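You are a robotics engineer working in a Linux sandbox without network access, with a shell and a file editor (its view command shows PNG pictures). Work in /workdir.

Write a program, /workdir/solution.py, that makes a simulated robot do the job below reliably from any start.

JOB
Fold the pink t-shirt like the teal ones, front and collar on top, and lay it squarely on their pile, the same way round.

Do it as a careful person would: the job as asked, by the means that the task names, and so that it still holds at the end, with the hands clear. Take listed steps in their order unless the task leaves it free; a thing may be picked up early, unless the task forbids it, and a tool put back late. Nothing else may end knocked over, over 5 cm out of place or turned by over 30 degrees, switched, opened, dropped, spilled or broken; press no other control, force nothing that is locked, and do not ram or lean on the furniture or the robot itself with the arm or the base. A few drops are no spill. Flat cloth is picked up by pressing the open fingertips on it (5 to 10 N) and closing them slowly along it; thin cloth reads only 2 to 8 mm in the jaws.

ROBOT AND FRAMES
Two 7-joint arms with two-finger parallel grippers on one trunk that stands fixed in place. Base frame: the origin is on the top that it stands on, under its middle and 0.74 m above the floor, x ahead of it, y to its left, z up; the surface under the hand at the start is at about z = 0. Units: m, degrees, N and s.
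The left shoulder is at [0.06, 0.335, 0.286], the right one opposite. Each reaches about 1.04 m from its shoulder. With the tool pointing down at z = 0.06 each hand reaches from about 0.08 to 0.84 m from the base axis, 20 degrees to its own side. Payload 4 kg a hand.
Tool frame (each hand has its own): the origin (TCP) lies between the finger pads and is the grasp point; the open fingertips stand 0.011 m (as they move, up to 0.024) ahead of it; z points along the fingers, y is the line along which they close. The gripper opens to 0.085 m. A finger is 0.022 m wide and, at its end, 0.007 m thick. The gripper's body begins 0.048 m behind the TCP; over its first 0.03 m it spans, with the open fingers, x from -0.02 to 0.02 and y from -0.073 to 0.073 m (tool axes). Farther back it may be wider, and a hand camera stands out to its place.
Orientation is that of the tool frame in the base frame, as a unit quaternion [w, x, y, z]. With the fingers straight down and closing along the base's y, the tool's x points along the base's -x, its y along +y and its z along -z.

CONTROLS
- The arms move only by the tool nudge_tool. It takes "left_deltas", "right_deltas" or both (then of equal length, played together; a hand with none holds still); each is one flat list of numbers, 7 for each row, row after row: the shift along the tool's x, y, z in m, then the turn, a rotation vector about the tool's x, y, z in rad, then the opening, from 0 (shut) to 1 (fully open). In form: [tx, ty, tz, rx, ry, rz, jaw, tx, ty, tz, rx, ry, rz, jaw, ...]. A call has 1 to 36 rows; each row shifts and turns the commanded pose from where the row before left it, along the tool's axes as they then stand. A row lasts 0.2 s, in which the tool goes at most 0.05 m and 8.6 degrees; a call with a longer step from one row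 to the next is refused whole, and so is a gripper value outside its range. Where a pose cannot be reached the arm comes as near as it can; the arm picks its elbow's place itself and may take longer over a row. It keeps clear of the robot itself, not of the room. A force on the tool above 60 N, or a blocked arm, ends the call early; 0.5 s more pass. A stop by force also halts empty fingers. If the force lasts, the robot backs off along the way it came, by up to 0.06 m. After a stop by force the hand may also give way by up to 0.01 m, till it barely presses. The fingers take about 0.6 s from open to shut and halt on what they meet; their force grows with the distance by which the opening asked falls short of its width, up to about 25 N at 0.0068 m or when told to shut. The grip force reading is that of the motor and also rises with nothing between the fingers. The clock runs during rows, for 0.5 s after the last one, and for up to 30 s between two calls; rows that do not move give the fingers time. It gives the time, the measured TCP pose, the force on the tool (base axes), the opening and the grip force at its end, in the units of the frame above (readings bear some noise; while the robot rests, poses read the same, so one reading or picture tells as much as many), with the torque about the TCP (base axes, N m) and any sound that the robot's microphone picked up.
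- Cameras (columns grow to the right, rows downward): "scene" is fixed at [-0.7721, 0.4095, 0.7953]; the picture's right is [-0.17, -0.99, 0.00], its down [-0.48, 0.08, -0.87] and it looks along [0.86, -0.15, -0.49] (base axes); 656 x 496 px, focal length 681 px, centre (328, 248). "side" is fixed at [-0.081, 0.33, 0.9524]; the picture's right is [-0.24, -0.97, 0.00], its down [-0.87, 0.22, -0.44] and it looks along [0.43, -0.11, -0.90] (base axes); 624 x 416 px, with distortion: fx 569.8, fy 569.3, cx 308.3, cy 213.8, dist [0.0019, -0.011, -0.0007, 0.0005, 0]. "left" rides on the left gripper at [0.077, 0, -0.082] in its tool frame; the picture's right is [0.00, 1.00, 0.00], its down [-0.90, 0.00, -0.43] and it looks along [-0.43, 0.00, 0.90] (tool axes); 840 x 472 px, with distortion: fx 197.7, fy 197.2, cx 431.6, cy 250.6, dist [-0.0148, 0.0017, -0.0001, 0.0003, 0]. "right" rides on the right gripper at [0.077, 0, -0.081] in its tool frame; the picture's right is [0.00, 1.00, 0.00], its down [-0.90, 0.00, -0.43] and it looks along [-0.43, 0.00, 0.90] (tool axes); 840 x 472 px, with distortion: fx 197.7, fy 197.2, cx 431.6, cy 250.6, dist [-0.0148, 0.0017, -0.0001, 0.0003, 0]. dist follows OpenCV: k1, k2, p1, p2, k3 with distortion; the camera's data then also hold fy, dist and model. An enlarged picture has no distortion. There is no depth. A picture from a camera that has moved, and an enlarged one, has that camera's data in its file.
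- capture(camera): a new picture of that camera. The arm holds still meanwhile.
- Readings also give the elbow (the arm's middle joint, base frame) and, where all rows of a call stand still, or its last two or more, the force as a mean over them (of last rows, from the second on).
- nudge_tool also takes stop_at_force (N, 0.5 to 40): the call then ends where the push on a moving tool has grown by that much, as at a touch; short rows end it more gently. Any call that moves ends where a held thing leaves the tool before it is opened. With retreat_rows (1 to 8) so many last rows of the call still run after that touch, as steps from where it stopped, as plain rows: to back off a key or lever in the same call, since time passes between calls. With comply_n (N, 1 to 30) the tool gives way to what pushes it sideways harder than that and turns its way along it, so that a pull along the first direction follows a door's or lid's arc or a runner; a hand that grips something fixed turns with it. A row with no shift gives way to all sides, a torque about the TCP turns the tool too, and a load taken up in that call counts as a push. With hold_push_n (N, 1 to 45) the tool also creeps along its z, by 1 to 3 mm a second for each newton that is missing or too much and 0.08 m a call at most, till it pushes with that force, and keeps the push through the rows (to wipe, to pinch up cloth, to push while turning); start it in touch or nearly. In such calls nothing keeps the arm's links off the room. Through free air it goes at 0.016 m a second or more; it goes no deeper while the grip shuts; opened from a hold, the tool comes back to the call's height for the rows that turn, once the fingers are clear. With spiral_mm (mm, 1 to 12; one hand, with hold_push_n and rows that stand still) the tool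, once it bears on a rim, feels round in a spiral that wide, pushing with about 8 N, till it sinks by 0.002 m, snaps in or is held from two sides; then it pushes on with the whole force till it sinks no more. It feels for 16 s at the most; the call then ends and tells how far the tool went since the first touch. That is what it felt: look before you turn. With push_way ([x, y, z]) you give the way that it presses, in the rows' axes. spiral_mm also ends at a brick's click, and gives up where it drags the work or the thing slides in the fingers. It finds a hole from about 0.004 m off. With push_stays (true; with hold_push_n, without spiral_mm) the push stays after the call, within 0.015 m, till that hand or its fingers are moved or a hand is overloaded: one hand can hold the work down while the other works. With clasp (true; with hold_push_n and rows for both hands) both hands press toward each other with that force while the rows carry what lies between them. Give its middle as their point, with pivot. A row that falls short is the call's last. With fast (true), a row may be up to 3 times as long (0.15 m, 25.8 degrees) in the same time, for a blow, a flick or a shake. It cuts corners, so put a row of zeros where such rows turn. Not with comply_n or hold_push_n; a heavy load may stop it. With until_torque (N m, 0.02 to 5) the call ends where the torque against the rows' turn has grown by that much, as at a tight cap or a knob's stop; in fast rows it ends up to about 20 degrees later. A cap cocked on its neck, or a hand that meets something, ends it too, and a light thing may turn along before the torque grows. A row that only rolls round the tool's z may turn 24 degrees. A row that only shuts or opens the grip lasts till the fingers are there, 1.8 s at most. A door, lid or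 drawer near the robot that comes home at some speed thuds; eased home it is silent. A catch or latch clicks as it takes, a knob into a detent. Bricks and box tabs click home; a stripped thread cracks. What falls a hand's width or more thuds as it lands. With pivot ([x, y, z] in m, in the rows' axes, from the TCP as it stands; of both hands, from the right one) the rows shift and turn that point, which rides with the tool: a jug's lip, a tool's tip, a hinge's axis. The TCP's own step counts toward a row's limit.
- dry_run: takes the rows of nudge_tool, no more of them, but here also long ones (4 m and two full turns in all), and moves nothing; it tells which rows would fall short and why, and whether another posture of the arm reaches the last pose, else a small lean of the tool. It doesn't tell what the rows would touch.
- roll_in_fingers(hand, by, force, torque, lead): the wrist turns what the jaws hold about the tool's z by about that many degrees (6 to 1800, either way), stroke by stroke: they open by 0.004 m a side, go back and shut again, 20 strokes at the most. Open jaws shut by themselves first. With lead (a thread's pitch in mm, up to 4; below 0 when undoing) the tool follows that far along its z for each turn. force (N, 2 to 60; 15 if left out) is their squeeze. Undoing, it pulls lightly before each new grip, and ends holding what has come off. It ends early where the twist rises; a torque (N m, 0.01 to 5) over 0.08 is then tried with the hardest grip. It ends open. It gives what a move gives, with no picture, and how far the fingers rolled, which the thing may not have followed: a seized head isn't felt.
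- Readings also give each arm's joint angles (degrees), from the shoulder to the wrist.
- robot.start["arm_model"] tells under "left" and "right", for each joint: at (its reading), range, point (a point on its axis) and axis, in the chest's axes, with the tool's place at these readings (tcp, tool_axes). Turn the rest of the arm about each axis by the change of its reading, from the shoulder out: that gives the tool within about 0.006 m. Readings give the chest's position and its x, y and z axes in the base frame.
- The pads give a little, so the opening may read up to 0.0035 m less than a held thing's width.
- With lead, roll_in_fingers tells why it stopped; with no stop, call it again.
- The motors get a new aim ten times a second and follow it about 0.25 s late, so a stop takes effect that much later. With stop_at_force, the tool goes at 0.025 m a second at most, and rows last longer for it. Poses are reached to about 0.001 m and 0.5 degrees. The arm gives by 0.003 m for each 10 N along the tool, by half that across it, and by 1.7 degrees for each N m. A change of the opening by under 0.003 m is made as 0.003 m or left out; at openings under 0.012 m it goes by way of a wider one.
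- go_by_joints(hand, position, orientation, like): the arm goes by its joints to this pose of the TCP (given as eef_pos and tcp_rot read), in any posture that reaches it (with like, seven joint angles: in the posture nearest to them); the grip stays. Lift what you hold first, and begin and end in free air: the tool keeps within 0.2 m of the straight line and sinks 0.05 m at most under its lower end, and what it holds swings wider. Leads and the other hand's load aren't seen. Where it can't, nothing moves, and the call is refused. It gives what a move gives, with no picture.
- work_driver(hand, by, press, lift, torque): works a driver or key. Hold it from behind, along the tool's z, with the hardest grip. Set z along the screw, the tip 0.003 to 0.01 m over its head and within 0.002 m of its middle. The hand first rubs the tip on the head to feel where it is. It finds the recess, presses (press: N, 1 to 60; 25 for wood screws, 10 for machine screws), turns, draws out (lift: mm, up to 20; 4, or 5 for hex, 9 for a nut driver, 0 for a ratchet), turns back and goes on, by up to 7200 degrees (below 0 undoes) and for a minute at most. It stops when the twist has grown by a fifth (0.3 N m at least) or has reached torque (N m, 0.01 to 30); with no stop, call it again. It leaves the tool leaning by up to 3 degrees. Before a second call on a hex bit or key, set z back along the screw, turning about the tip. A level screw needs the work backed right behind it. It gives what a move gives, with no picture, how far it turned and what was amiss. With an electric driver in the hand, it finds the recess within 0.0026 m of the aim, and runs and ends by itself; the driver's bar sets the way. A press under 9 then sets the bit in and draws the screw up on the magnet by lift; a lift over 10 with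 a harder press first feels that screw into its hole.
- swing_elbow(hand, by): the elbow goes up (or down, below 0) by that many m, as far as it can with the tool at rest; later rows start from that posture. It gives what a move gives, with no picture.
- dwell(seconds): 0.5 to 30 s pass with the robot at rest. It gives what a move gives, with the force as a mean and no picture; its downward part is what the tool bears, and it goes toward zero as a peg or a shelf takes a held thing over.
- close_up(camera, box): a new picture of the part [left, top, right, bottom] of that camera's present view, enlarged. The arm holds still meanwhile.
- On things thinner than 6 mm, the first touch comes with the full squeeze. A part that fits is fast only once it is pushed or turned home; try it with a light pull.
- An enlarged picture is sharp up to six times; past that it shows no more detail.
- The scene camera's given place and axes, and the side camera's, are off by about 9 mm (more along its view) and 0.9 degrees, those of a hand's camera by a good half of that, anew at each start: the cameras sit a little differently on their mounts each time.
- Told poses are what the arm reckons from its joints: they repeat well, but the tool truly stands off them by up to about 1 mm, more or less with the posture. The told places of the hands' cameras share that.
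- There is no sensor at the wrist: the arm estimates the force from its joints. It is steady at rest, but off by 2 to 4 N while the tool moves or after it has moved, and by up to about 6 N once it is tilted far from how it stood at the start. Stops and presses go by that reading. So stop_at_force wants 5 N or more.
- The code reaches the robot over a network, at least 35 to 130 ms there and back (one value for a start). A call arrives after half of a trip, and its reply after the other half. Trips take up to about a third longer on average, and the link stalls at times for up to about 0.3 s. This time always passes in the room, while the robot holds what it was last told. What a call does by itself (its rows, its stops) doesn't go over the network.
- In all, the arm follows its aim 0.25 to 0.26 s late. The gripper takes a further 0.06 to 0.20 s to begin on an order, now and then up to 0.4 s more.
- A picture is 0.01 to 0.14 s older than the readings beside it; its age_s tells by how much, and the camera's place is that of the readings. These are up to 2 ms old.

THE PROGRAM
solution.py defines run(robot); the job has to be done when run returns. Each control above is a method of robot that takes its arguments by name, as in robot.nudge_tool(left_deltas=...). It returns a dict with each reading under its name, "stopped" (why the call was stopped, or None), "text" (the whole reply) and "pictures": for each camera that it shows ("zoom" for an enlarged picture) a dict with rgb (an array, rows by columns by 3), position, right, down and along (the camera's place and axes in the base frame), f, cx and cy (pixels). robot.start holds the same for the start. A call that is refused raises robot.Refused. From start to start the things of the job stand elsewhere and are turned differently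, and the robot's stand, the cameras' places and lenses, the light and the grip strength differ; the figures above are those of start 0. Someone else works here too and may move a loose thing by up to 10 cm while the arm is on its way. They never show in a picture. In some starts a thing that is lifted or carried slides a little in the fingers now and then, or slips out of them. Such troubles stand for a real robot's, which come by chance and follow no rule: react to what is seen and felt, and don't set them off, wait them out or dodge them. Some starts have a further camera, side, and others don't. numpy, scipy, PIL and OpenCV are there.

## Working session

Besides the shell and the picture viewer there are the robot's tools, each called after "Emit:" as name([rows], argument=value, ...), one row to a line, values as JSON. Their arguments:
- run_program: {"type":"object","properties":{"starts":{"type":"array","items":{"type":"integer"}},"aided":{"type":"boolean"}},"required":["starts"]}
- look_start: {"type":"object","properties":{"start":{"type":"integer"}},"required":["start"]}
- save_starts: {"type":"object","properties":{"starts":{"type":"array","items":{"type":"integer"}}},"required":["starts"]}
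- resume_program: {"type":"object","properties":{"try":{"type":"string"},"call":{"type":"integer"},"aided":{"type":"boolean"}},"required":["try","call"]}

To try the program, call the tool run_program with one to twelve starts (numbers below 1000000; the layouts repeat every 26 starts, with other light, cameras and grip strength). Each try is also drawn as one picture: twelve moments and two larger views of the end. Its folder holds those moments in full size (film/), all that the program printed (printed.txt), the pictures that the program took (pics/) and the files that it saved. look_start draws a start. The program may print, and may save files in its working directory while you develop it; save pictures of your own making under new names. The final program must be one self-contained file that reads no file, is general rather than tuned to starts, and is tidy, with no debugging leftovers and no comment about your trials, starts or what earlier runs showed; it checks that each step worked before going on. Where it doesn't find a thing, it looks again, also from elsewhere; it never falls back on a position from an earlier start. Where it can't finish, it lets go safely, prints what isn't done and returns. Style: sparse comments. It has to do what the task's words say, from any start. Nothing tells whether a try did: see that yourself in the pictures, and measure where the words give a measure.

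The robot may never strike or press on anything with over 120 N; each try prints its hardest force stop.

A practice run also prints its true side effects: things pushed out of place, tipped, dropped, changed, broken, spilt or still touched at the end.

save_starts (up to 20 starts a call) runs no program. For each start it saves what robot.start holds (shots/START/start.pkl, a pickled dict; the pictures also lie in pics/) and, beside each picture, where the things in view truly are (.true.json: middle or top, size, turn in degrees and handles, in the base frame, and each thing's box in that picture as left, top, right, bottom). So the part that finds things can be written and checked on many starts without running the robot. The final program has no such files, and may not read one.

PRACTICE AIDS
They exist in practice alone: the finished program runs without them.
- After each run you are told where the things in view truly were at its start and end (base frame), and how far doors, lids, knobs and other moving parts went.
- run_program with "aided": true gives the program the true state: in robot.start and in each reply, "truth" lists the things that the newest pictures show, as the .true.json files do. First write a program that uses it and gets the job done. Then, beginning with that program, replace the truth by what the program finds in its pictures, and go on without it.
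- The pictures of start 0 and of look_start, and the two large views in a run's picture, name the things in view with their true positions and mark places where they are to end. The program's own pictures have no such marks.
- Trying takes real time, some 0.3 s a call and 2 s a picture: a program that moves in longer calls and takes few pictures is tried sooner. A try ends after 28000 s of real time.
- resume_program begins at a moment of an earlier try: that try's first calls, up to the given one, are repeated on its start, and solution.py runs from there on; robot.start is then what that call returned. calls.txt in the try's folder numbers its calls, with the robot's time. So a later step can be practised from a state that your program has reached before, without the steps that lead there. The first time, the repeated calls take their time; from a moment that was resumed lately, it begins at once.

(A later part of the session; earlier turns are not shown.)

```bash
cd /workdir; cat src/d_job.py; cat src/e_run.py; cat x_exp.py
```

```text
# ---------------------------------------------------------------- the job

MIRROR = np.array([-1, 1])
CORNERS = np.array([[0.144, -0.19], [-0.144, -0.19]])
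WAIST = np.array([[0.146, 0], [-0.146, 0]])
PINCH = 0.035  # the opening from which flat cloth is pinched
WIDE_PINCH = 0.05  # the opening that gathers both halves of the halved shirt
INSET = 0.01  # how far inside its crease the halved shirt is held
LIMIT = 6  # the worst hindrance that a plan may have
MOST_LAYS = 34


def ring(centre, radius):
    return np.c_[np.asarray(centre)[:2] + radius * along(np.arange(8) * np.pi / 4), np.zeros(8)]


def frame(ends, inside):
    """The pose midway between two points that faces away from `inside`."""
    middle, normal = np.mean(ends, 0), perp(ends[0] - ends[1])
    return np.r_[middle, heading(normal if normal @ (middle - inside) > 0 else -normal)]


def crooked(angle):
    """What it costs to have the line between the hands at this angle."""
    return (over(np.abs(natural(angle) - np.pi / 2), 1.0) / 0.5) ** 2 + 100 * (np.abs(natural(angle) - np.pi / 2) > 2.0)


class Lay:
    """Taking the shirt up at two grips and drawing it out on the table. Places are given across and along the way it is
    drawn, from the middle of the hands at the end: `rest` is its outline then, `later` the grips that may come next,
    and each of `ways` a cost and a list of (along, height, slack of the jaws)."""

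    def __init__(self, name, grips, inside, span, rest, ways=(), later=(), flips=(False,), width=PINCH, thick=0.004, spare=0.01,
                 sweep=0.0, slack=45, loose=15, outlook=lambda pose: 0, least=lambda grip: 0.0009):
        self.name, self.inside, self.span, self.ways, self.later, self.flips = name, inside, span, ways, later, flips
        self.width, self.thick, self.spare, self.sweep = width, thick, spare, sweep
        self.slack, self.loose, self.outlook, self.least = slack, loose, outlook, least
        self.rest = np.vstack([rest, (rest[::3] + rest.mean(0)) / 2, rest.mean(0)])
        start = frame(np.array(grips), inside)
        self.grips = np.array(sorted(grips, key=lambda grip: local(grip, start)[0]))


def drawn_out(hang, slack=45):
    return [(cost, [(-hang - drag - 0.04, min(hang + 0.04, 0.49), slack), (0.06 - hang - drag, hang - 0.025, slack),
                    (-(hang + drag) / 2, 0.48 * hang, slack), (-0.04, 0.045, 15), (0, 0.012, 15)])
            for cost, drag in ((0, 0.11), (1.5, 0.07), (5, 0.03))]


class Job(Hands):
    def __init__(self, robot):
        super().__init__(robot)
        self.pairs, self.errors = [], dict.fromkeys(HANDS, np.zeros(6))
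        self.edges = self.pile = self.spot = None
        self.released, self.missed, self.shunned = np.full((2, 2), np.inf), np.full((1, 2), np.inf), np.full(2, np.inf)
        self.history, self.crease, self.path = [], -0.005, None
        self.room = Grid((0.2, 0), 1.0, 0.005)

    def shoot(self, hand, points=None):
        """A picture from the hand's camera, enlarged round the points if there are any."""
        balls = [self.planner.fixed]
        for h in HANDS:
            own = np.c_[self.arm[h].balls(self.posture(h)), RADII * 1.25]
            balls.append(own[:6] if h == hand else own)
        if points is None:
            picture = self.link.capture(camera=hand)['pictures'][hand]
        else:
            (p, r), lens = self.pose(hand), self.link.start['pictures'][hand]
            rays = (points - p - r @ self.mount[hand][0]) @ (r @ self.mount[hand][1])
            pixels = rays[:, :2] / np.maximum(rays[:, 2:], 0.05) * lens['f'] + [lens['cx'], lens['cy']]
            size = np.array(lens['rgb'].shape[1::-1]) - 1
            box = np.r_[np.clip(pixels.min(0) - 8, 0, size - 60), np.clip(pixels.max(0) + 8, 60, size)]
            picture = self.link.close_up(camera=hand, box=[int(v) for v in box])['pictures']['zoom']
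        return View(picture, hand, np.vstack(balls))

    def settle(self, views):
        self.pairs = self.pairs[:6] + self.pairs[6:][-12:] + shared_features(views)
        self.errors = mount_errors(self.pairs)
        for view in views:
            view.correct(self.errors[view.hand])
        return views

    def look(self, centre, radius):
        points = ring(centre, radius)
        self.travel(self.vantage(points))
        return self.settle([self.shoot(h, points) for h in HANDS])

    def overview(self, turn=0.4):
        self.travel({h: self.arm[h].solve(at((0.33, 0.16 * side), 0.42), facing(-turn * side, -0.2)) for h, side in zip(HANDS, (1, -1))})
        return self.settle([self.shoot(h) for h in HANDS])

    def survey(self):
        """Finds the table, the pile and the shirt."""
        views = []
        for turn in (0.4, 0.0, 0.8):
            views += self.overview(turn)
            self.edges, self.planner.walls = find_table(views)
            self.pile, self.spot = find_pile(views, self.edges)[0], self.spot_shirt(views)
            if self.pile is not None and self.spot is not None and self.measure_pile():
                return True
        return False

    def spot_shirt(self, views):
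        share, _ = votes(views, self.room, 0.015, is_pink)
        mask = largest(opened((share > 0.6) & (margin(self.edges, self.room.xy) > 0), 1))
        return self.room.xy[mask].mean(0) if mask.sum() * self.room.step ** 2 > 0.004 else None

    def measure_pile(self):
        for radius in (0.19, 0.24, 0.3):
            pose, miss, lead = find_pile(self.look(self.pile, radius), self.edges)
            self.note('pile', pose, miss, lead)
            if pose is not None:
                self.pile = pose
                self.chart()
                if miss < 0.004 and lead > 1.6:
                    return True
        return False

    def chart(self):
        """Clearances on the table: from what stands tall, from the pile and from the edge."""
        xy = self.room.xy
        self.tall = np.min([dist(xy, ball[:2]) - ball[3] for ball in self.planner.fixed if ball[2] < 0.12], 0)
        if self.planner.walls:
            self.tall = np.minimum(self.tall, margin(self.planner.walls, xy))
        self.free = np.minimum(self.tall, -self.room.depth(self.room.draw(place(FOLDED, self.pile))) - 0.01)
        self.edge = margin(self.edges, xy)

    def on_pile(self, xy, rim=0.0):
        return (np.abs(local(xy, self.pile)) < FOLDED.max(0) + rim).all(-1)

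    def see_shirt(self, radius):
        for attempt in range(3):
            views = self.look(self.spot, radius)
            cloth = Cloth(views, self.spot, self.edges)
            if cloth.found and self.on_pile(cloth.cells, 0.02).mean() > 0.7:
                cloth = Cloth(views, self.spot, self.edges, PILE_TOP + 0.012)
            if cloth.found and cloth.hidden.mean() < 0.04 + 0.1 * attempt:
                self.spot = cloth.centre
                break
            spot = self.spot_shirt(self.overview(0.4 * attempt) if not cloth.found else [self.shoot(h) for h in HANDS])
            self.spot, radius = self.spot if spot is None else spot, radius + 0.05
        stray = opened((votes(views, self.room, 0.025, is_teal)[0] > 0.9) & (np.minimum(self.free, self.edge) > 0.025), 1)
        if stray.sum() * self.room.step ** 2 > 0.001:
            self.note('pile moved')
            self.measure_pile()
        return cloth if cloth.found else None

    def stretched(self, hand, xy, z):
        """A rough cost of having the hand there."""
        shoulder = self.arm[hand].shoulder
        reach = dist(xy, shoulder[:2])
        return (over(reach, 0.66 - 0.35 * over(z, 0.25)) / 0.05) ** 2 + (over(0.2, reach) / 0.04) ** 2 \
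            + (over(-xy[..., 1] * np.sign(shoulder[1]), 0.22) / 0.08) ** 2 + (over(0.1, xy[..., 0]) / 0.04) ** 2

    def places(self, lay):
        """For each way round, the best place for the lay by clearances and reach."""
        grid, found = Grid((0.28, 0), 0.7, 0.02), []
        xy = grid.xy[self.room.pick(np.minimum(self.edge, self.free), grid.xy) > 0.02]

        def short(chart, points, need, scale):
            return (over(need, self.room.pick(chart, place(points, poses)).min(1)) / scale) ** 2

        for angle, flip in itertools.product(np.radians(np.arange(0, 360, 15)), lay.flips):
            poses, mirror = np.c_[xy, np.full(len(xy), angle)], MIRROR if flip else 1
            rest, ends = lay.rest * mirror, np.array([[-lay.span / 2, 0], [lay.span / 2, 0]]) * mirror
            orders = [k for k in (1, -1) if crooked(heading(np.subtract(*place(ends, poses[0])[::k])))
                      + crooked(heading(np.subtract(*lay.grips[::k]))) < 100]
            if not orders:
                continue
            base = short(self.free, rest, 0.02, 0.01) + short(self.edge, rest, 0.01, 0.02) + short(self.free, ends, 0.05, 0.02)
            base = base + np.min([short(self.free, pair * mirror, 0.07, 0.025) + short(self.edge, pair * mirror, 0.04, 0.015) + np.min(
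                [sum(self.stretched(h, place(p, poses), 0) for h, p in zip(HANDS, (pair * mirror)[::k]))
                 + crooked(heading(np.subtract(*place(pair * mirror, poses[0])[::k]))) for k in (1, -1)], 0) for pair in lay.later], 0)
            keep = np.argsort(base)[:150]
            poses, base, best = poses[keep], base[keep], {}
            for extra, way in lay.ways:
                reaches = np.array([w[0] for w in way])
                across = np.linspace(rest[:, 0].min(), rest[:, 0].max(), 9)
                curtain = np.dstack(np.meshgrid(across, np.linspace(reaches.min(), max(reaches.max(), 0), 8))).reshape(-1, 2)
                between = np.linspace(ends + [0, reaches[0]], ends, 14)
                between = np.linspace(between[:, 0], between[:, 1], 7).reshape(-1, 2)
                swept = np.vstack([rest - [0, over(rest[:, 1].min() - reaches[0], 0.03) * t] for t in (0.5, 1)])
                cost = (base + extra + short(self.tall, curtain, 0.015, 0.012) + short(self.tall, between, -0.005, 0.002)
                        + short(self.free, swept, 0.0, 0.015) + short(self.edge, swept, -0.02, 0.025)
                        + short(self.edge, ends * 0.5 + [0, reaches[0]], -0.02, 0.02))
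                for k in orders:
                    total = cost + sum(self.stretched(h, place(end + [0, w[0]], poses), w[1]) for h, end in zip(HANDS, ends[::k])
                                       for w in (way[0], way[-1])) / 2
                    if k not in best or total.min() < best[k][0]:
                        best[k] = total.min(), poses[total.argmin()], ends[::k], lay.grips[::k], way
            found += best.values()
        return sorted(found, key=lambda option: option[0])

    def snag(self, steps):
        """How deep what stands tall reaches into the cloth between the hands along these steps."""
        bars = np.array([np.linspace(step['left'].p[:2], step['right'].p[:2], 9) for step in steps])
        return -self.room.pick(self.tall, np.linspace(bars[:-1], bars[1:], 6)).min()

    def plan(self, lay):
        options = []
        for cost, pose, ends, grips, way in self.places(lay)[:16]:
            angle, ahead = natural(heading(np.subtract(*place(ends, pose)))), along(pose[2])
            span = min(dist(*grips) + 0.02, lay.span)
            floors = PILE_TOP * self.on_pile(grips, 0.035)
            steps = lift_steps(grips, pose[:2] + ahead * way[0][0], angle, span, way[0][1], floors, slack=lay.slack, first=lay.loose)
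            down = [bar(pose[:2] + ahead * q, angle, lay.span, z, slack, speed=0.03) for q, z, slack in way]
            if self.snag(steps + down) < 0.025:
                options.append((cost + (over(self.snag(steps[2:]), -0.04) / 0.02) ** 2 + lay.outlook(pose), steps, down, pose))
        return self.planner.choose(options, 6) if options else None

    def perform(self, lay, plan):
        """Picks the shirt up, draws it taut and lays it down. Tells whether both hands held it all the way."""
        poses, count = plan.poses, len(plan.lift)
        self.path = poses
        self.note(lay.name, 'plan', plan.cost, plan.worst, plan.end, lay.grips, lay.span)
        if not self.travel(self.above(poses)):
            self.note('no hover')
            return False
        grips = {h: way.p[:2] for h, way in plan.lift[0].items()}
        if not self.pinch(poses, lay.width, lay.thick, {h: 0.007 * unit(lay.inside - p) for h, p in grips.items()},
                          {h: lay.least(p) for h, p in grips.items()}):
            self.note('missed')
            self.let_go()
            return False
        self.note('pinched')
        done = self.carry(part(poses, 1, count))
        self.note('up', done)
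        if done:
            span = self.stretch(lay.span + lay.spare)
            self.note('stretched', span)
            self.watch(lay.name + 'hang')
            done = self.holding() or lay.name != 'pile'
        if done:
            rest = self.planner.respan(plan, span - lay.span)
            done = self.carry(rest) or max(self.tip(h)[2] for h in HANDS) < 0.11
        if done:
            self.spot = place(lay.rest.mean(0), plan.end)
        elif any(self.holds(h) for h in HANDS):
            self.note('back')
            self.put_back(poses)
        done = done and self.holding()
        self.note('laid', done)
        self.released = np.array([self.tip(h)[:2] for h in HANDS])
        self.let_go(at(along(plan.end[2]), 0) * lay.sweep, lay.width)
        return done

    def watch(self, tag):
        pass

    def spread(self, name, cloth, targets, marks, later, flips, **how):
        """The lay that holds the shirt at the pattern's two marks, which now lie near the targets."""
        grips = np.array(targets)
        for _ in range(2):
            grips = np.array([cloth.grip(t, heading(grips[0] - grips[1]) + np.pi / 2, PINCH) for t in targets])
        marks = np.array(marks)
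        held = frame(marks, np.zeros(2))
        rest, later = local(outline(SHIRT, 0.05)[0], held) + [0, PINCH / 2], local(np.array(later), held) + [0, PINCH / 2]
        hang = -rest[:, 1].min()
        return Lay(name, grips, cloth.centre, dist(*marks), rest, drawn_out(hang), later, flips, **how)

    def pull_apart(self, cloth, a, b):
        span = max(0.33, dist(a, b))
        rest = outline(np.array([[-0.16, -0.33], [0.16, -0.33], [span / 2 + 0.02, 0.02], [-span / 2 - 0.02, 0.02]]), 0.05)[0]
        return Lay('ends', [a, b], cloth.centre, span, rest, drawn_out(0.38), [CORNERS - [0, 0.11]], (False, True),
                   width=0.045, thick=0.02 if cloth.floor else 0.01, loose=30)

    def open_up(self, cloth):
        """Lays from two ends of a crumpled shirt, the likeliest first: well apart, with most cloth to one side of them."""
        tips = [(p, worth - 0.06 * (dist(self.released, p).min() < 0.06) - 0.1 * (dist(self.missed, p).min() < 0.03))
                for p, worth in cloth.tips() if self.room.pick(self.edge, p) > 0.008 and self.room.pick(self.tall, p) > 0.03]
        pairs = []
        for (a, first), (b, second) in itertools.combinations(tips, 2):
            apart, across = dist(a, b), np.mean((cloth.cells - a) @ perp(b - a) > 0)
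            if 0.13 < apart < 0.5:
                pairs.append((2.5 * min(apart, 0.18) + 0.5 * min(apart, 0.3) + first + second - over(min(across, 1 - across), 0.25), a, b))
        for _, a, b in sorted(pairs, key=lambda pair: -pair[0])[:6]:
            yield self.pull_apart(cloth, a, b)

    def unfold(self, cloth, half):
        """The lay that opens a badly halved shirt again, from its sleeves."""
        cells = local(cloth.cells, half.pose)
        ends = np.array([cells[np.argmax(cells @ [side, 0.15])] for side in (1, -1)])
        if np.abs(ends[:, 0]).min() > 0.185:
            yield self.pull_apart(cloth, *(cloth.grip(end, half.pose[2], 0.045) for end in place(ends, half.pose)))

    def flatten(self, cloth, fit):
        """Lays from the parts of the shirt that lie open."""
        flips, after = (not self.front_up(cloth, fit),), [WAIST]
        corner = {side: min(fit.share(fit.stitched, HEM, side, CORNERS[0] * [side, 1], 0.1),
                            fit.share(fit.seen, SEAM, side, CORNERS[0] * [side, 1], 0.1)) for side in (1, -1)}
        if fit.cover < 0.38 or fit.score < 0.4:
            return
        if min(corner.values()) > 0.45:
            yield self.spread('hem', cloth, fit.place(SHIRT[1] * [[1, 1], [-1, 1]]), CORNERS, after, flips)
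        if min(fit.share(fit.seen, SHOULDER, 1), fit.share(fit.seen, SHOULDER, -1), fit.share(fit.seen, COLLAR)) > 0.6:
            yield self.spread('shoulders', cloth, fit.place([[0.13, 0.17], [-0.13, 0.17]]), [[0.125, 0.15], [-0.125, 0.15]], after, flips)
        for side in sorted(corner, key=lambda side: -corner[side]):
            cells = local(cloth.cells, fit.pose) * [side, 1]
            sleeve = (cells[:, 0] > 0.13) & (cells[:, 1] > -0.01)
            if corner[side] > 0.45 and sleeve.sum() > 50:
                targets = [fit.place(SHIRT[1] * [side, 1]), cloth.cells[sleeve][np.argmax(cells[sleeve] @ [1, 0.3])]]
                if 0.24 < dist(*targets) < 0.35:
                    marks = np.array([[0.14, -0.195], [0.205, 0.085]]) * [side, 1]
                    yield self.spread('side', cloth, targets, marks, after + [CORNERS], flips, spare=0.035)

    @staticmethod
    def front_up(cloth, fit):
        return (dist(cloth.print, fit.place(PRINT)) < 0.07).sum() > 100

    @staticmethod
    def lies_flat(cloth, fit):
        seams = min(fit.share(fit.seen, SEAM, side, [0.158 * side, -0.04], 0.06) for side in (1, -1))
        return (fit.cover > 0.88 and fit.x[4] > -0.06 and seams > 0.7 and fit.share(fit.seen, SHOULDER) > 0.6
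                and len(cloth.print) > 330 and dist(cloth.print.mean(0), fit.place(PRINT)) < 0.022)

    def waist(self, cloth, front, fit):
        """The grips for the fold across the flat shirt: square to it, at a height given by its print and its collar."""
        pose = fit.pose + [0, 0, np.clip(wrap(front.pose[2] - fit.pose[2]), -0.06, 0.06) / 2 if front.found else 0]
        cells = local(cloth.cells, pose)
        top = np.mean([cells[np.abs(cells[:, 0] - u) < 0.002, 1].max(initial=0) for u in np.arange(-0.07, 0.071, 0.004)]) - 0.2
        by_print = local(cloth.print.mean(0), pose)[1] - PRINT[1]
        height = by_print + np.clip(top - by_print, -0.005, 0.015) / 2 + self.crease
        band = cells[np.abs(cells[:, 1] - height + 0.015) < 0.01, 0]
        return place([[min(band.max() - 0.012, 0.15), height], [max(band.min() + 0.012, -0.15), height]], pose)

    def halve(self, grips, chest):
        """The lay that takes the shirt up across its middle and draws the hem half under."""
        rest = outline(mirrored([[0, 0], [0.2, 0], *SHIRT[4:6], [0.158, 0.212], [0, 0.212]]), 0.05)[0]
        folds = [0, 0.0175] - np.array([[[FOLD, INSET], [FOLD, 0.193]], [[-FOLD, INSET], [-FOLD, 0.193]]])

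        def outlook(pose):
            options = [(cost, lift, down[2::3], end) for side, fold in zip((1, -1), folds)
                       for cost, lift, down, end in self.stackings(place(fold, pose), side, 0.22) if cost < 100]
            if not options:
                return 100
            plan = self.planner.choose(options, 2)
            return plan.cost / 2 + 2 * plan.worst + 20 * (dist(place([0, -0.1], pose), self.shunned) < 0.06)

        return Lay('half', grips, chest, dist(*WAIST), [0, 0.0175] - rest, drawn_out(0.2, 15), folds,
                   spare=0.008, sweep=0.008, slack=30, loose=0, outlook=outlook)

    def stackings(self, grips, side, length):
        """Ways to lay the halved shirt, held along one side fold, on the pile: the far flap goes down first, outside
        down; the middle comes back over it and draws the near flap under."""
        span = dist(*grips)
        way = [(0.049, 0.337), (-0.101, 0.168), (-0.121, 0.15), (-0.071, 0.138), (-0.001, 0.068), (0.069, 0.02)]
        spots = [place([side * across, INSET + 0.002 + (span - length) / 2], self.pile) for across, _ in way]
        for k in (1, -1):
            angle = natural(self.pile[2] + np.pi * (k > 0))
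            yield (crooked(angle) + crooked(heading(np.subtract(*grips[::k]))),
                   lift_steps(grips[::k], spots[0], angle, span, PILE_TOP + way[0][1], rise=0.24, slack=15),
                   [bar(spot, angle, span, PILE_TOP + z, 15, speed=0.025) for spot, (_, z) in zip(spots, way)],
                   np.r_[spots[-1], self.pile[2] - side * np.pi / 2])

    def stack(self, half):
        """The lay onto the pile and its plan. At the collar end the pinch has to catch both the shoulder and the hem."""
        options = []
        for side in (1, -1):
            top, risk = min(half.hems[side] - 0.011, half.shoulders[side] - 0.003), 3 * (half.widths[-side] < 0.19)
            options += [(cost + risk, *rest) for cost, *rest in
                        self.stackings(place([[side * FOLD, INSET], [side * FOLD, top]], half.pose), side, half.length)]
        plan = self.planner.choose(options)
        grips = [way.p[:2] for way in plan.lift[0].values()]
        lay = Lay('pile', grips, np.mean(grips, 0), dist(*grips), np.array([[0, -FOLD]]), width=WIDE_PINCH, thick=0.008, spare=0.006,
                  sweep=0.008, least=lambda grip: 0.0034 if local(grip, half.pose)[1] > 0.1 else 0.003)
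        return lay, plan

    def next_lays(self, cloth, front):
        """What may be done with the shirt as it lies, the most useful first, each with its plan."""
        half = Half(cloth, front)
        self.note('half', half.found, half.good, *[half.__dict__.get(k) for k in ('shoulders', 'ends', 'skew', 'length', 'waist')])
        if half.good and self.history[-2:] != ['pile'] * 2 and self.measure_pile():
            yield self.stack(half)
        self.shunned = cloth.centre if half.good else np.full(2, np.inf)
        for lay in self.table_lays(cloth, front, half):
            if self.history[-2:] != [lay.name] * 2 or lay.name == 'ends':
                yield lay, self.plan(lay)

    def table_lays(self, cloth, front, half):
        if half.good:
            yield self.halve(place(WAIST + [0, 0.014], half.pose), place([0, 0.1], half.pose))
        if half.found:
            if self.history[-1:] == ['half']:
                self.crease += np.clip(np.mean(list(half.shoulders.values())) - 0.2, -0.008, 0.008) / 2
            yield from self.unfold(cloth, half)
        fit = Fit.best(cloth)
        self.note('state', fit.score, fit.cover, fit.stray, fit.x, len(cloth.print))
        if self.lies_flat(cloth, fit):
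            yield self.halve(self.waist(cloth, front, fit), fit.place([0, 0.1]))
        if not half.found:
            yield from self.flatten(cloth, fit)
        yield from self.open_up(cloth)

    def work(self):
        """Looks and lays until the shirt lies neatly on the pile. Returns what is not done, or None."""
        if not self.survey():
            return 'the pink shirt or the teal pile was not found'
        radius = 0.18
        while True:
            cloth = self.see_shirt(radius)
            if cloth is None:
                return 'the pink shirt is out of sight'
            front = Front(cloth)
            leeway = min(1, 0.625 + 0.125 * self.history.count('pile'))
            wrong = flaws(cloth, front, self.pile, leeway) if cloth.floor else ['it is not on the pile']
            self.note('flaws', wrong, cloth.floor and flaws.last)
            if not wrong:
                return None
            if len(self.history) >= MOST_LAYS - 10 * (self.history[-1:] == ['pile']) or self.late():
                return 'the pink shirt is not finished: ' + '; '.join(wrong)
            lay, plan = next(((lay, plan) for lay, plan in self.next_lays(cloth, front) if self.sound(lay, plan)), (None, None))
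            if lay is None:
                return 'the pink shirt lies where the hands cannot take it up: ' + '; '.join(wrong)
            done = self.perform(lay, plan)
            self.history.append(lay.name)
            self.missed = np.full((1, 2), np.inf) if done else np.vstack([self.missed, lay.grips])
            radius = {'pile': 0.2, 'half': 0.25}.get(lay.name, 0.3) if done else 0.3

    def sound(self, lay, plan):
        self.note('option', lay.name, plan and plan.worst)
        return plan and plan.worst <= LIMIT and self.planner.route(self.stops(self.above(plan.poses))) is not None

    def give_up(self):
        if 0 in self.jaw.values():
            self.put_back(self.path)
            self.let_go()

    def late(self):
        return False


def run(robot):
    job = Job(robot)
    try:
        undone = job.work()
    except (robot.Refused, ValueError, IndexError) as error:
        undone = f'the work on the pink shirt was broken off: {error}'
        job.give_up()
    print(f'Not done: {undone}.' if undone else 'The pink shirt lies folded on the teal pile.')


import os, time, json

class Exp(Job):
    def __init__(s, robot, P):
        super().__init__(robot); s.t0 = time.time(); s.f = open('log.txt', 'w'); s.P = P; s.tag = 'first'; s.count = 0; s.truth = {}
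    def note(s, *a):
        st = s.state
        print(f"[{st['t']:.0f}|{time.time() - s.t0:.0f}]", *[np.round(x, 3).tolist() if isinstance(x, (np.ndarray, float)) else x for x in a],
              '| o', [round(float(st[h + '_opening']) * 1000, 1) for h in HANDS], 'tip', [s.tip(h).round(3).tolist() for h in HANDS],
              'F', [np.round(st[h + '_contact_force']).astype(int).tolist() for h in HANDS], 'q3', [st[h + '_joint angles'][2] for h in HANDS], st.get('stopped'), file=s.f, flush=True)
    def settle(s, views):
        views = super().settle(views); s.count += 1
        for v in views: v.jpg = cv2.imencode('.jpg', v.rgb[..., ::-1], [cv2.IMWRITE_JPEG_QUALITY, 95])[1]
        import pickle
        pickle.dump(dict(views=[dict(hand=v.hand, jpg=v.jpg, told=v.told, k=v.k, lens=v.lens, clear=np.packbits(v.clear), error=s.errors[v.hand]) for v in views],
                         edges=s.edges, pile=s.pile, spot=s.spot, t=s.state['t']), open(f'k{s.count:02d}_{s.tag}.pkl', 'wb'))
        return views
    def watch(s, tag):
        if 'half' in tag or 'pile' in tag:
            for c in ('scene', 'side', 'left'):
                if c in s.link.start['pictures']: cv2.imwrite(f'w{s.count:02d}_{tag}_{c}.jpg', s.link.capture(camera=c)['pictures'][c]['rgb'][..., ::-1])
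    def perform(s, lay, plan):
        s.tag = lay.name; return super().perform(lay, plan)
    def measure_pile(s):
        tag, s.tag = s.tag, 'pilelook'; r = super().measure_pile(); s.tag = tag if s.history else 'start'; return r
    def late(s): return time.time() - s.t0 > s.P['late'] or (s.history and os.path.exists('/workdir/tmp/smoke'))

def E(**k): return dict(dict(late=5500, redo=1), **k)
VARIANTS = {}
_flaws = flaws
def flaws(cloth, front, pile, leeway):
    w = _flaws(cloth, front, pile, leeway)
    return w + ['forced'] * int(bool(JOB[0].P['redo']) and JOB[0].history.count('pile') == 1 and not os.environ.get('NOREDO'))
JOB = []

def run(robot):
    n = int(os.getcwd().split('start')[-1]); s = Exp(robot, VARIANTS.get(n, E())); JOB[:] = [s]
    r = s.work(); s.note('result', r); print('done', r, s.history, round(time.time() - s.t0))
```

Emit:
run_program(starts=[182,183,185,186,188,190,191,193,194,197,200,203])

```text
start 182: the program ran to its end; ended at 619 s after 193 calls; force stops 0; side effects: none; picture: runs/018_start182/film.png
truly, at the start (base frame, m): pink t-shirt middle [0.183, 0.16, 0.028], its own corners (two of the hem, then the upper outer ends) [[0.125, 0.19, 0.002], [0.136, 0.099, 0.002], [0.161, 0.066, 0.001], [0.156, 0.249, 0.001]], the middle of its top edge [0.277, 0.121, 0.002], 21% lying open; folded teal t-shirt middle [0.248, -0.147, 0.031], turned -65.0 degrees; folded teal t-shirt middle [0.255, -0.141, 0.01], turned -67.0 degrees; wrapped brownie middle [0.705, 0.1, 0.014], turned -90.0 degrees
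truly, at the end (base frame, m): pink t-shirt middle [0.278, 0.218, 0.007], its own corners (two of the hem, then the upper outer ends) [[0.385, 0.335, 0.002], [0.307, 0.052, 0.011], [0.228, 0.015, 0.001], [0.358, 0.435, 0.004]], the middle of its top edge [0.394, 0.183, 0.002], 55% lying open
truly, parts that move: pink mailer right inner wall turns from 90 (shut) to 0 (open) degrees: 0 at the start, 0 to 0 on the way, 0 at the end; pink mailer right front ear turns from 90 (shut) to 0 (open) degrees: -0 at the start, -0 to -0 on the way, -0 at the end; pink mailer right wall top turns from 90 (shut) to 0 (open) degrees: 0 at the start, 0 to 0 on the way, 0 at the end; pink mailer right outer wall turns from 90 (shut) to 0 (open) degrees: -0 at the start, -0 to -0 on the way, -0 at the end; pink mailer right back ear turns from 90 (shut) to 0 (open) degrees: 0 at the start, 0 to 0 on the way, 0 at the end
done the pink shirt is not finished: it is not on the pile ['ends', 'hem', 'half', 'pile', 'ends', 'ends', 'ends', 'ends', 'ends', 'side', 'shoulders', 'side', 'half'] 5715

start 183: the simulator could not run this start; take another

start 185: the program ran to its end; ended at 560 s after 184 calls; force stops 0; side effects: none; picture: runs/018_start185/film.png
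truly, at the start (base frame, m): pink t-shirt middle [0.222, -0.273, 0.028], its own corners (two of the hem, then the upper outer ends) [[0.275, -0.312, 0.002], [0.278, -0.22, 0.002], [0.258, -0.184, 0.001], [0.235, -0.366, 0.001]], the middle of its top edge [0.135, -0.22, 0.002], 20% lying open; folded teal t-shirt middle [0.282, 0.096, 0.031], turned 87.0 degrees; folded teal t-shirt middle [0.272, 0.096, 0.01], turned 85.0 degrees
truly, at the end (base frame, m): pink t-shirt middle [0.315, -0.252, 0.005], its own corners (two of the hem, then the upper outer ends) [[0.089, -0.198, 0.013], [0.237, -0.475, 0.019], [0.499, -0.358, 0.003], [0.313, -0.067, 0.008]], the middle of its top edge [0.478, -0.152, 0.005], 87% lying open
truly, parts that move: pink mailer right inner wall turns from 90 (shut) to 0 (open) degrees: 0 at the start, 0 to 0 on the way, 0 at the end
done the pink shirt is not finished: it is not on the pile ['ends', 'hem', 'half', 'pile', 'ends', 'ends', 'ends', 'side', 'shoulders', 'half', 'ends', 'hem'] 5637

start 186: the program ran to its end; ended at 532 s after 178 calls; force stops 0; side effects: none; picture: runs/018_start186/film.png
truly, at the start (base frame, m): pink t-shirt middle [0.297, -0.022, 0.028], its own corners (two of the hem, then the upper outer ends) [[0.36, -0.039, 0.002], [0.331, 0.048, 0.002], [0.3, 0.074, 0.001], [0.342, -0.104, 0.001]], the middle of its top edge [0.197, -0.002, 0.002], 20% lying open; folded teal t-shirt middle [0.331, 0.36, 0.031], turned 65.0 degrees; folded teal t-shirt middle [0.322, 0.355, 0.01], turned 62.0 degrees
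truly, at the end (base frame, m): pink t-shirt middle [0.34, 0.357, 0.055], its own corners (two of the hem, then the upper outer ends) [[0.252, 0.401, 0.043], [0.297, 0.443, 0.054], [0.302, 0.332, 0.052], [0.347, 0.377, 0.042]], the middle of its top edge [0.244, 0.401, 0.049], 29% lying open; folded teal t-shirt middle [0.33, 0.362, 0.031], turned 64.0 degrees; folded teal t-shirt middle [0.321, 0.357, 0.01], turned 62.0 degrees
truly, parts that move: pink mailer right inner wall turns from 90 (shut) to 0 (open) degrees: 0 at the start, 0 to 0 on the way, 0 at the end
done None ['ends', 'hem', 'half', 'pile', 'ends', 'ends', 'ends', 'shoulders', 'hem', 'half', 'pile'] 5246

start 188: the program ran to its end; ended at 487 s after 163 calls; force stops 0; side effects: none; picture: runs/018_start188/film.png
truly, at the start (base frame, m): pink t-shirt middle [0.249, -0.205, 0.028], its own corners (two of the hem, then the upper outer ends) [[0.307, -0.235, 0.002], [0.296, -0.144, 0.002], [0.272, -0.111, 0.001], [0.276, -0.294, 0.001]], the middle of its top edge [0.155, -0.165, 0.002], 20% lying open; folded teal t-shirt middle [0.237, 0.098, 0.031], turned 76.0 degrees
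truly, at the end (base frame, m): pink t-shirt middle [0.247, 0.092, 0.054], its own corners (two of the hem, then the upper outer ends) [[0.162, 0.11, 0.043], [0.167, 0.147, 0.043], [0.209, 0.073, 0.051], [0.235, 0.125, 0.042]], the middle of its top edge [0.14, 0.124, 0.043], 29% lying open; folded teal t-shirt middle [0.238, 0.095, 0.031], turned 74.0 degrees; folded teal t-shirt middle [0.229, 0.095, 0.01], turned 71.0 degrees
truly, parts that move: pink mailer right inner wall turns from 90 (shut) to 0 (open) degrees: 0 at the start, 0 to 0 on the way, 0 at the end
done None ['ends', 'hem', 'half', 'pile', 'ends', 'ends', 'ends', 'hem', 'half', 'pile'] 5095

start 190: the program ran to its end; ended at 632 s after 196 calls; force stops 0; side effects: none; picture: runs/018_start190/film.png
truly, at the start (base frame, m): pink t-shirt middle [0.205, -0.194, 0.028], its own corners (two of the hem, then the upper outer ends) [[0.27, -0.191, 0.002], [0.215, -0.117, 0.002], [0.178, -0.101, 0.001], [0.273, -0.258, 0.001]], the middle of its top edge [0.103, -0.206, 0.002], 20% lying open; folded teal t-shirt middle [0.269, 0.111, 0.031], turned 78.0 degrees; folded teal t-shirt middle [0.259, 0.113, 0.01], turned 75.0 degrees
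truly, at the end (base frame, m): pink t-shirt middle [0.312, 0.131, 0.056], its own corners (two of the hem, then the upper outer ends) [[0.359, 0.164, 0.06], [0.266, 0.123, 0.056], [0.294, 0.097, 0.043], [0.287, 0.162, 0.056]], the middle of its top edge [0.179, 0.14, 0.043], 29% lying open; folded teal t-shirt middle [0.272, 0.114, 0.031], turned 81.0 degrees; folded teal t-shirt middle [0.262, 0.117, 0.01], turned 79.0 degrees
done the pink shirt is not finished: its edges are off those of the pile; a part sticks out ['ends', 'hem', 'half', 'pile', 'ends', 'ends', 'ends', 'ends', 'ends', 'side', 'half', 'pile'] 5873

start 191: the program ran to its end; ended at 454 s after 153 calls; force stops 0; side effects: class tee is still touched; picture: runs/018_start191/film.png
truly, at the start (base frame, m): pink t-shirt middle [0.317, -0.293, 0.028], its own corners (two of the hem, then the upper outer ends) [[0.379, -0.314, 0.002], [0.354, -0.226, 0.002], [0.324, -0.197, 0.001], [0.358, -0.377, 0.001]], the middle of its top edge [0.218, -0.269, 0.002], 21% lying open; folded teal t-shirt middle [0.238, 0.083, 0.031], turned 66.0 degrees; folded teal t-shirt middle [0.229, 0.078, 0.01], turned 64.0 degrees
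truly, at the end (base frame, m): pink t-shirt middle [0.241, -0.308, 0.007], its own corners (two of the hem, then the upper outer ends) [[0.057, -0.114, 0.004], [0.206, -0.352, 0.002], [0.266, -0.461, 0.001], [0.383, -0.111, 0.008]], the middle of its top edge [0.412, -0.367, 0.002], 68% lying open
done the pink shirt is not finished: it is not on the pile ['ends', 'side', 'hem', 'half', 'pile', 'ends', 'ends', 'ends', 'ends'] 5503

start 193: the program ran to its end; ended at 519 s after 170 calls; force stops 0; side effects: none; picture: runs/018_start193/film.png
truly, at the start (base frame, m): pink t-shirt middle [0.177, 0.015, 0.028], its own corners (two of the hem, then the upper outer ends) [[0.184, -0.05, 0.002], [0.254, 0.008, 0.002], [0.268, 0.047, 0.001], [0.117, -0.056, 0.001]], the middle of its top edge [0.16, 0.116, 0.002], 20% lying open; folded teal t-shirt middle [0.433, 0.31, 0.031], turned 20.0 degrees; folded teal t-shirt middle [0.424, 0.313, 0.01], turned 17.0 degrees
truly, at the end (base frame, m): pink t-shirt middle [0.214, 0.187, 0.007], its own corners (two of the hem, then the upper outer ends) [[0.094, -0.036, 0.002], [0.408, 0.013, 0.002], [0.271, 0.257, 0.013], [0.024, 0.192, 0.018]], the middle of its top edge [0.255, 0.314, 0.022], 72% lying open
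truly, parts that move: pink mailer right inner wall turns from 90 (shut) to 0 (open) degrees: 0 at the start, 0 to 0 on the way, 0 at the end; pink mailer right wall top turns from 90 (shut) to 0 (open) degrees: 0 at the start, 0 to 0 on the way, 0 at the end; pink mailer right outer wall turns from 90 (shut) to 0 (open) degrees: -0 at the start, -0 to -0 on the way, -0 at the end; pink mailer right front ear turns from 90 (shut) to 0 (open) degrees: -0 at the start, -0 to -0 on the way, -0 at the end
done the pink shirt is not finished: it is not on the pile ['ends', 'ends', 'ends', 'side', 'side', 'ends', 'hem', 'half', 'pile', 'ends', 'ends'] 5600

start 194: the program ran to its end; ended at 600 s after 187 calls; force stops 0; side effects: none; picture: runs/018_start194/film.png
truly, at the start (base frame, m): pink t-shirt middle [0.177, 0.084, 0.028], its own corners (two of the hem, then the upper outer ends) [[0.114, 0.101, 0.002], [0.144, 0.014, 0.002], [0.175, -0.013, 0.001], [0.131, 0.165, 0.001]], the middle of its top edge [0.277, 0.065, 0.002], 21% lying open; wrapped brownie middle [0.705, 0.0, 0.014], turned -90.0 degrees
truly, at the end (base frame, m): pink t-shirt middle [0.25, -0.312, 0.053], its own corners (two of the hem, then the upper outer ends) [[0.353, -0.293, 0.043], [0.336, -0.343, 0.043], [0.26, -0.284, 0.043], [0.28, -0.356, 0.054]], the middle of its top edge [0.366, -0.315, 0.044], 29% lying open; folded teal t-shirt middle [0.263, -0.308, 0.031], turned -94.0 degrees; folded teal t-shirt middle [0.273, -0.309, 0.01], turned -97.0 degrees
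truly, parts that move: pink mailer right inner wall turns from 90 (shut) to 0 (open) degrees: 0 at the start, 0 to 0 on the way, 0 at the end; pink mailer right wall top turns from 90 (shut) to 0 (open) degrees: 0 at the start, 0 to 0 on the way, 0 at the end; pink mailer right outer wall turns from 90 (shut) to 0 (open) degrees: -0 at the start, -0 to -0 on the way, -0 at the end; pink mailer right front ear turns from 90 (shut) to 0 (open) degrees: -0 at the start, -0 to -0 on the way, -0 at the end; pink mailer right back ear turns from 90 (shut) to 0 (open) degrees: 0 at the start, 0 to 0 on the way, 0 at the end
done None ['ends', 'hem', 'half', 'pile', 'ends', 'ends', 'ends', 'ends', 'shoulders', 'hem', 'half', 'pile'] 5731

start 197: the program ran to its end; ended at 537 s after 172 calls; force stops 0; side effects: class tee is still touched; picture: runs/018_start197/film.png
truly, at the start (base frame, m): pink t-shirt middle [0.294, -0.267, 0.028], its own corners (two of the hem, then the upper outer ends) [[0.359, -0.261, 0.002], [0.3, -0.19, 0.002], [0.262, -0.176, 0.001], [0.365, -0.328, 0.001]], the middle of its top edge [0.193, -0.285, 0.002], 20% lying open; folded teal t-shirt middle [0.237, 0.06, 0.031], turned 65.0 degrees; folded teal t-shirt middle [0.228, 0.055, 0.01], turned 63.0 degrees
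truly, at the end (base frame, m): pink t-shirt middle [0.328, -0.297, 0.004], its own corners (two of the hem, then the upper outer ends) [[0.082, -0.21, 0.002], [0.151, -0.417, 0.006], [0.481, -0.496, 0.014], [0.35, -0.043, 0.005]], the middle of its top edge [0.508, -0.254, 0.002], 88% lying open
done the pink shirt is not finished: it is not on the pile ['ends', 'hem', 'half', 'pile', 'ends', 'ends', 'ends', 'ends', 'shoulders', 'ends', 'side'] 5618

start 200: the simulator could not run this start; take another

start 203: the program ran to its end; ended at 474 s after 167 calls; force stops 0; side effects: none; picture: runs/018_start203/film.png
truly, at the start (base frame, m): pink t-shirt middle [0.24, -0.059, 0.028], its own corners (two of the hem, then the upper outer ends) [[0.303, -0.076, 0.002], [0.274, 0.011, 0.002], [0.243, 0.038, 0.001], [0.285, -0.141, 0.001]], the middle of its top edge [0.14, -0.04, 0.002], 21% lying open
truly, at the end (base frame, m): pink t-shirt middle [0.242, -0.193, 0.006], its own corners (two of the hem, then the upper outer ends) [[0.455, -0.143, 0.002], [0.199, 0.027, 0.01], [0.027, -0.089, 0.001], [0.407, -0.348, 0.001]], the middle of its top edge [0.267, -0.163, 0.002], 65% lying open
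truly, parts that move: pink mailer right inner wall turns from 90 (shut) to 0 (open) degrees: 0 at the start, 0 to 0 on the way, 0 at the end
done the pink shirt is not finished: it is not on the pile ['ends', 'shoulders', 'ends', 'hem', 'half', 'pile', 'ends', 'ends', 'ends', 'ends'] 5529
```

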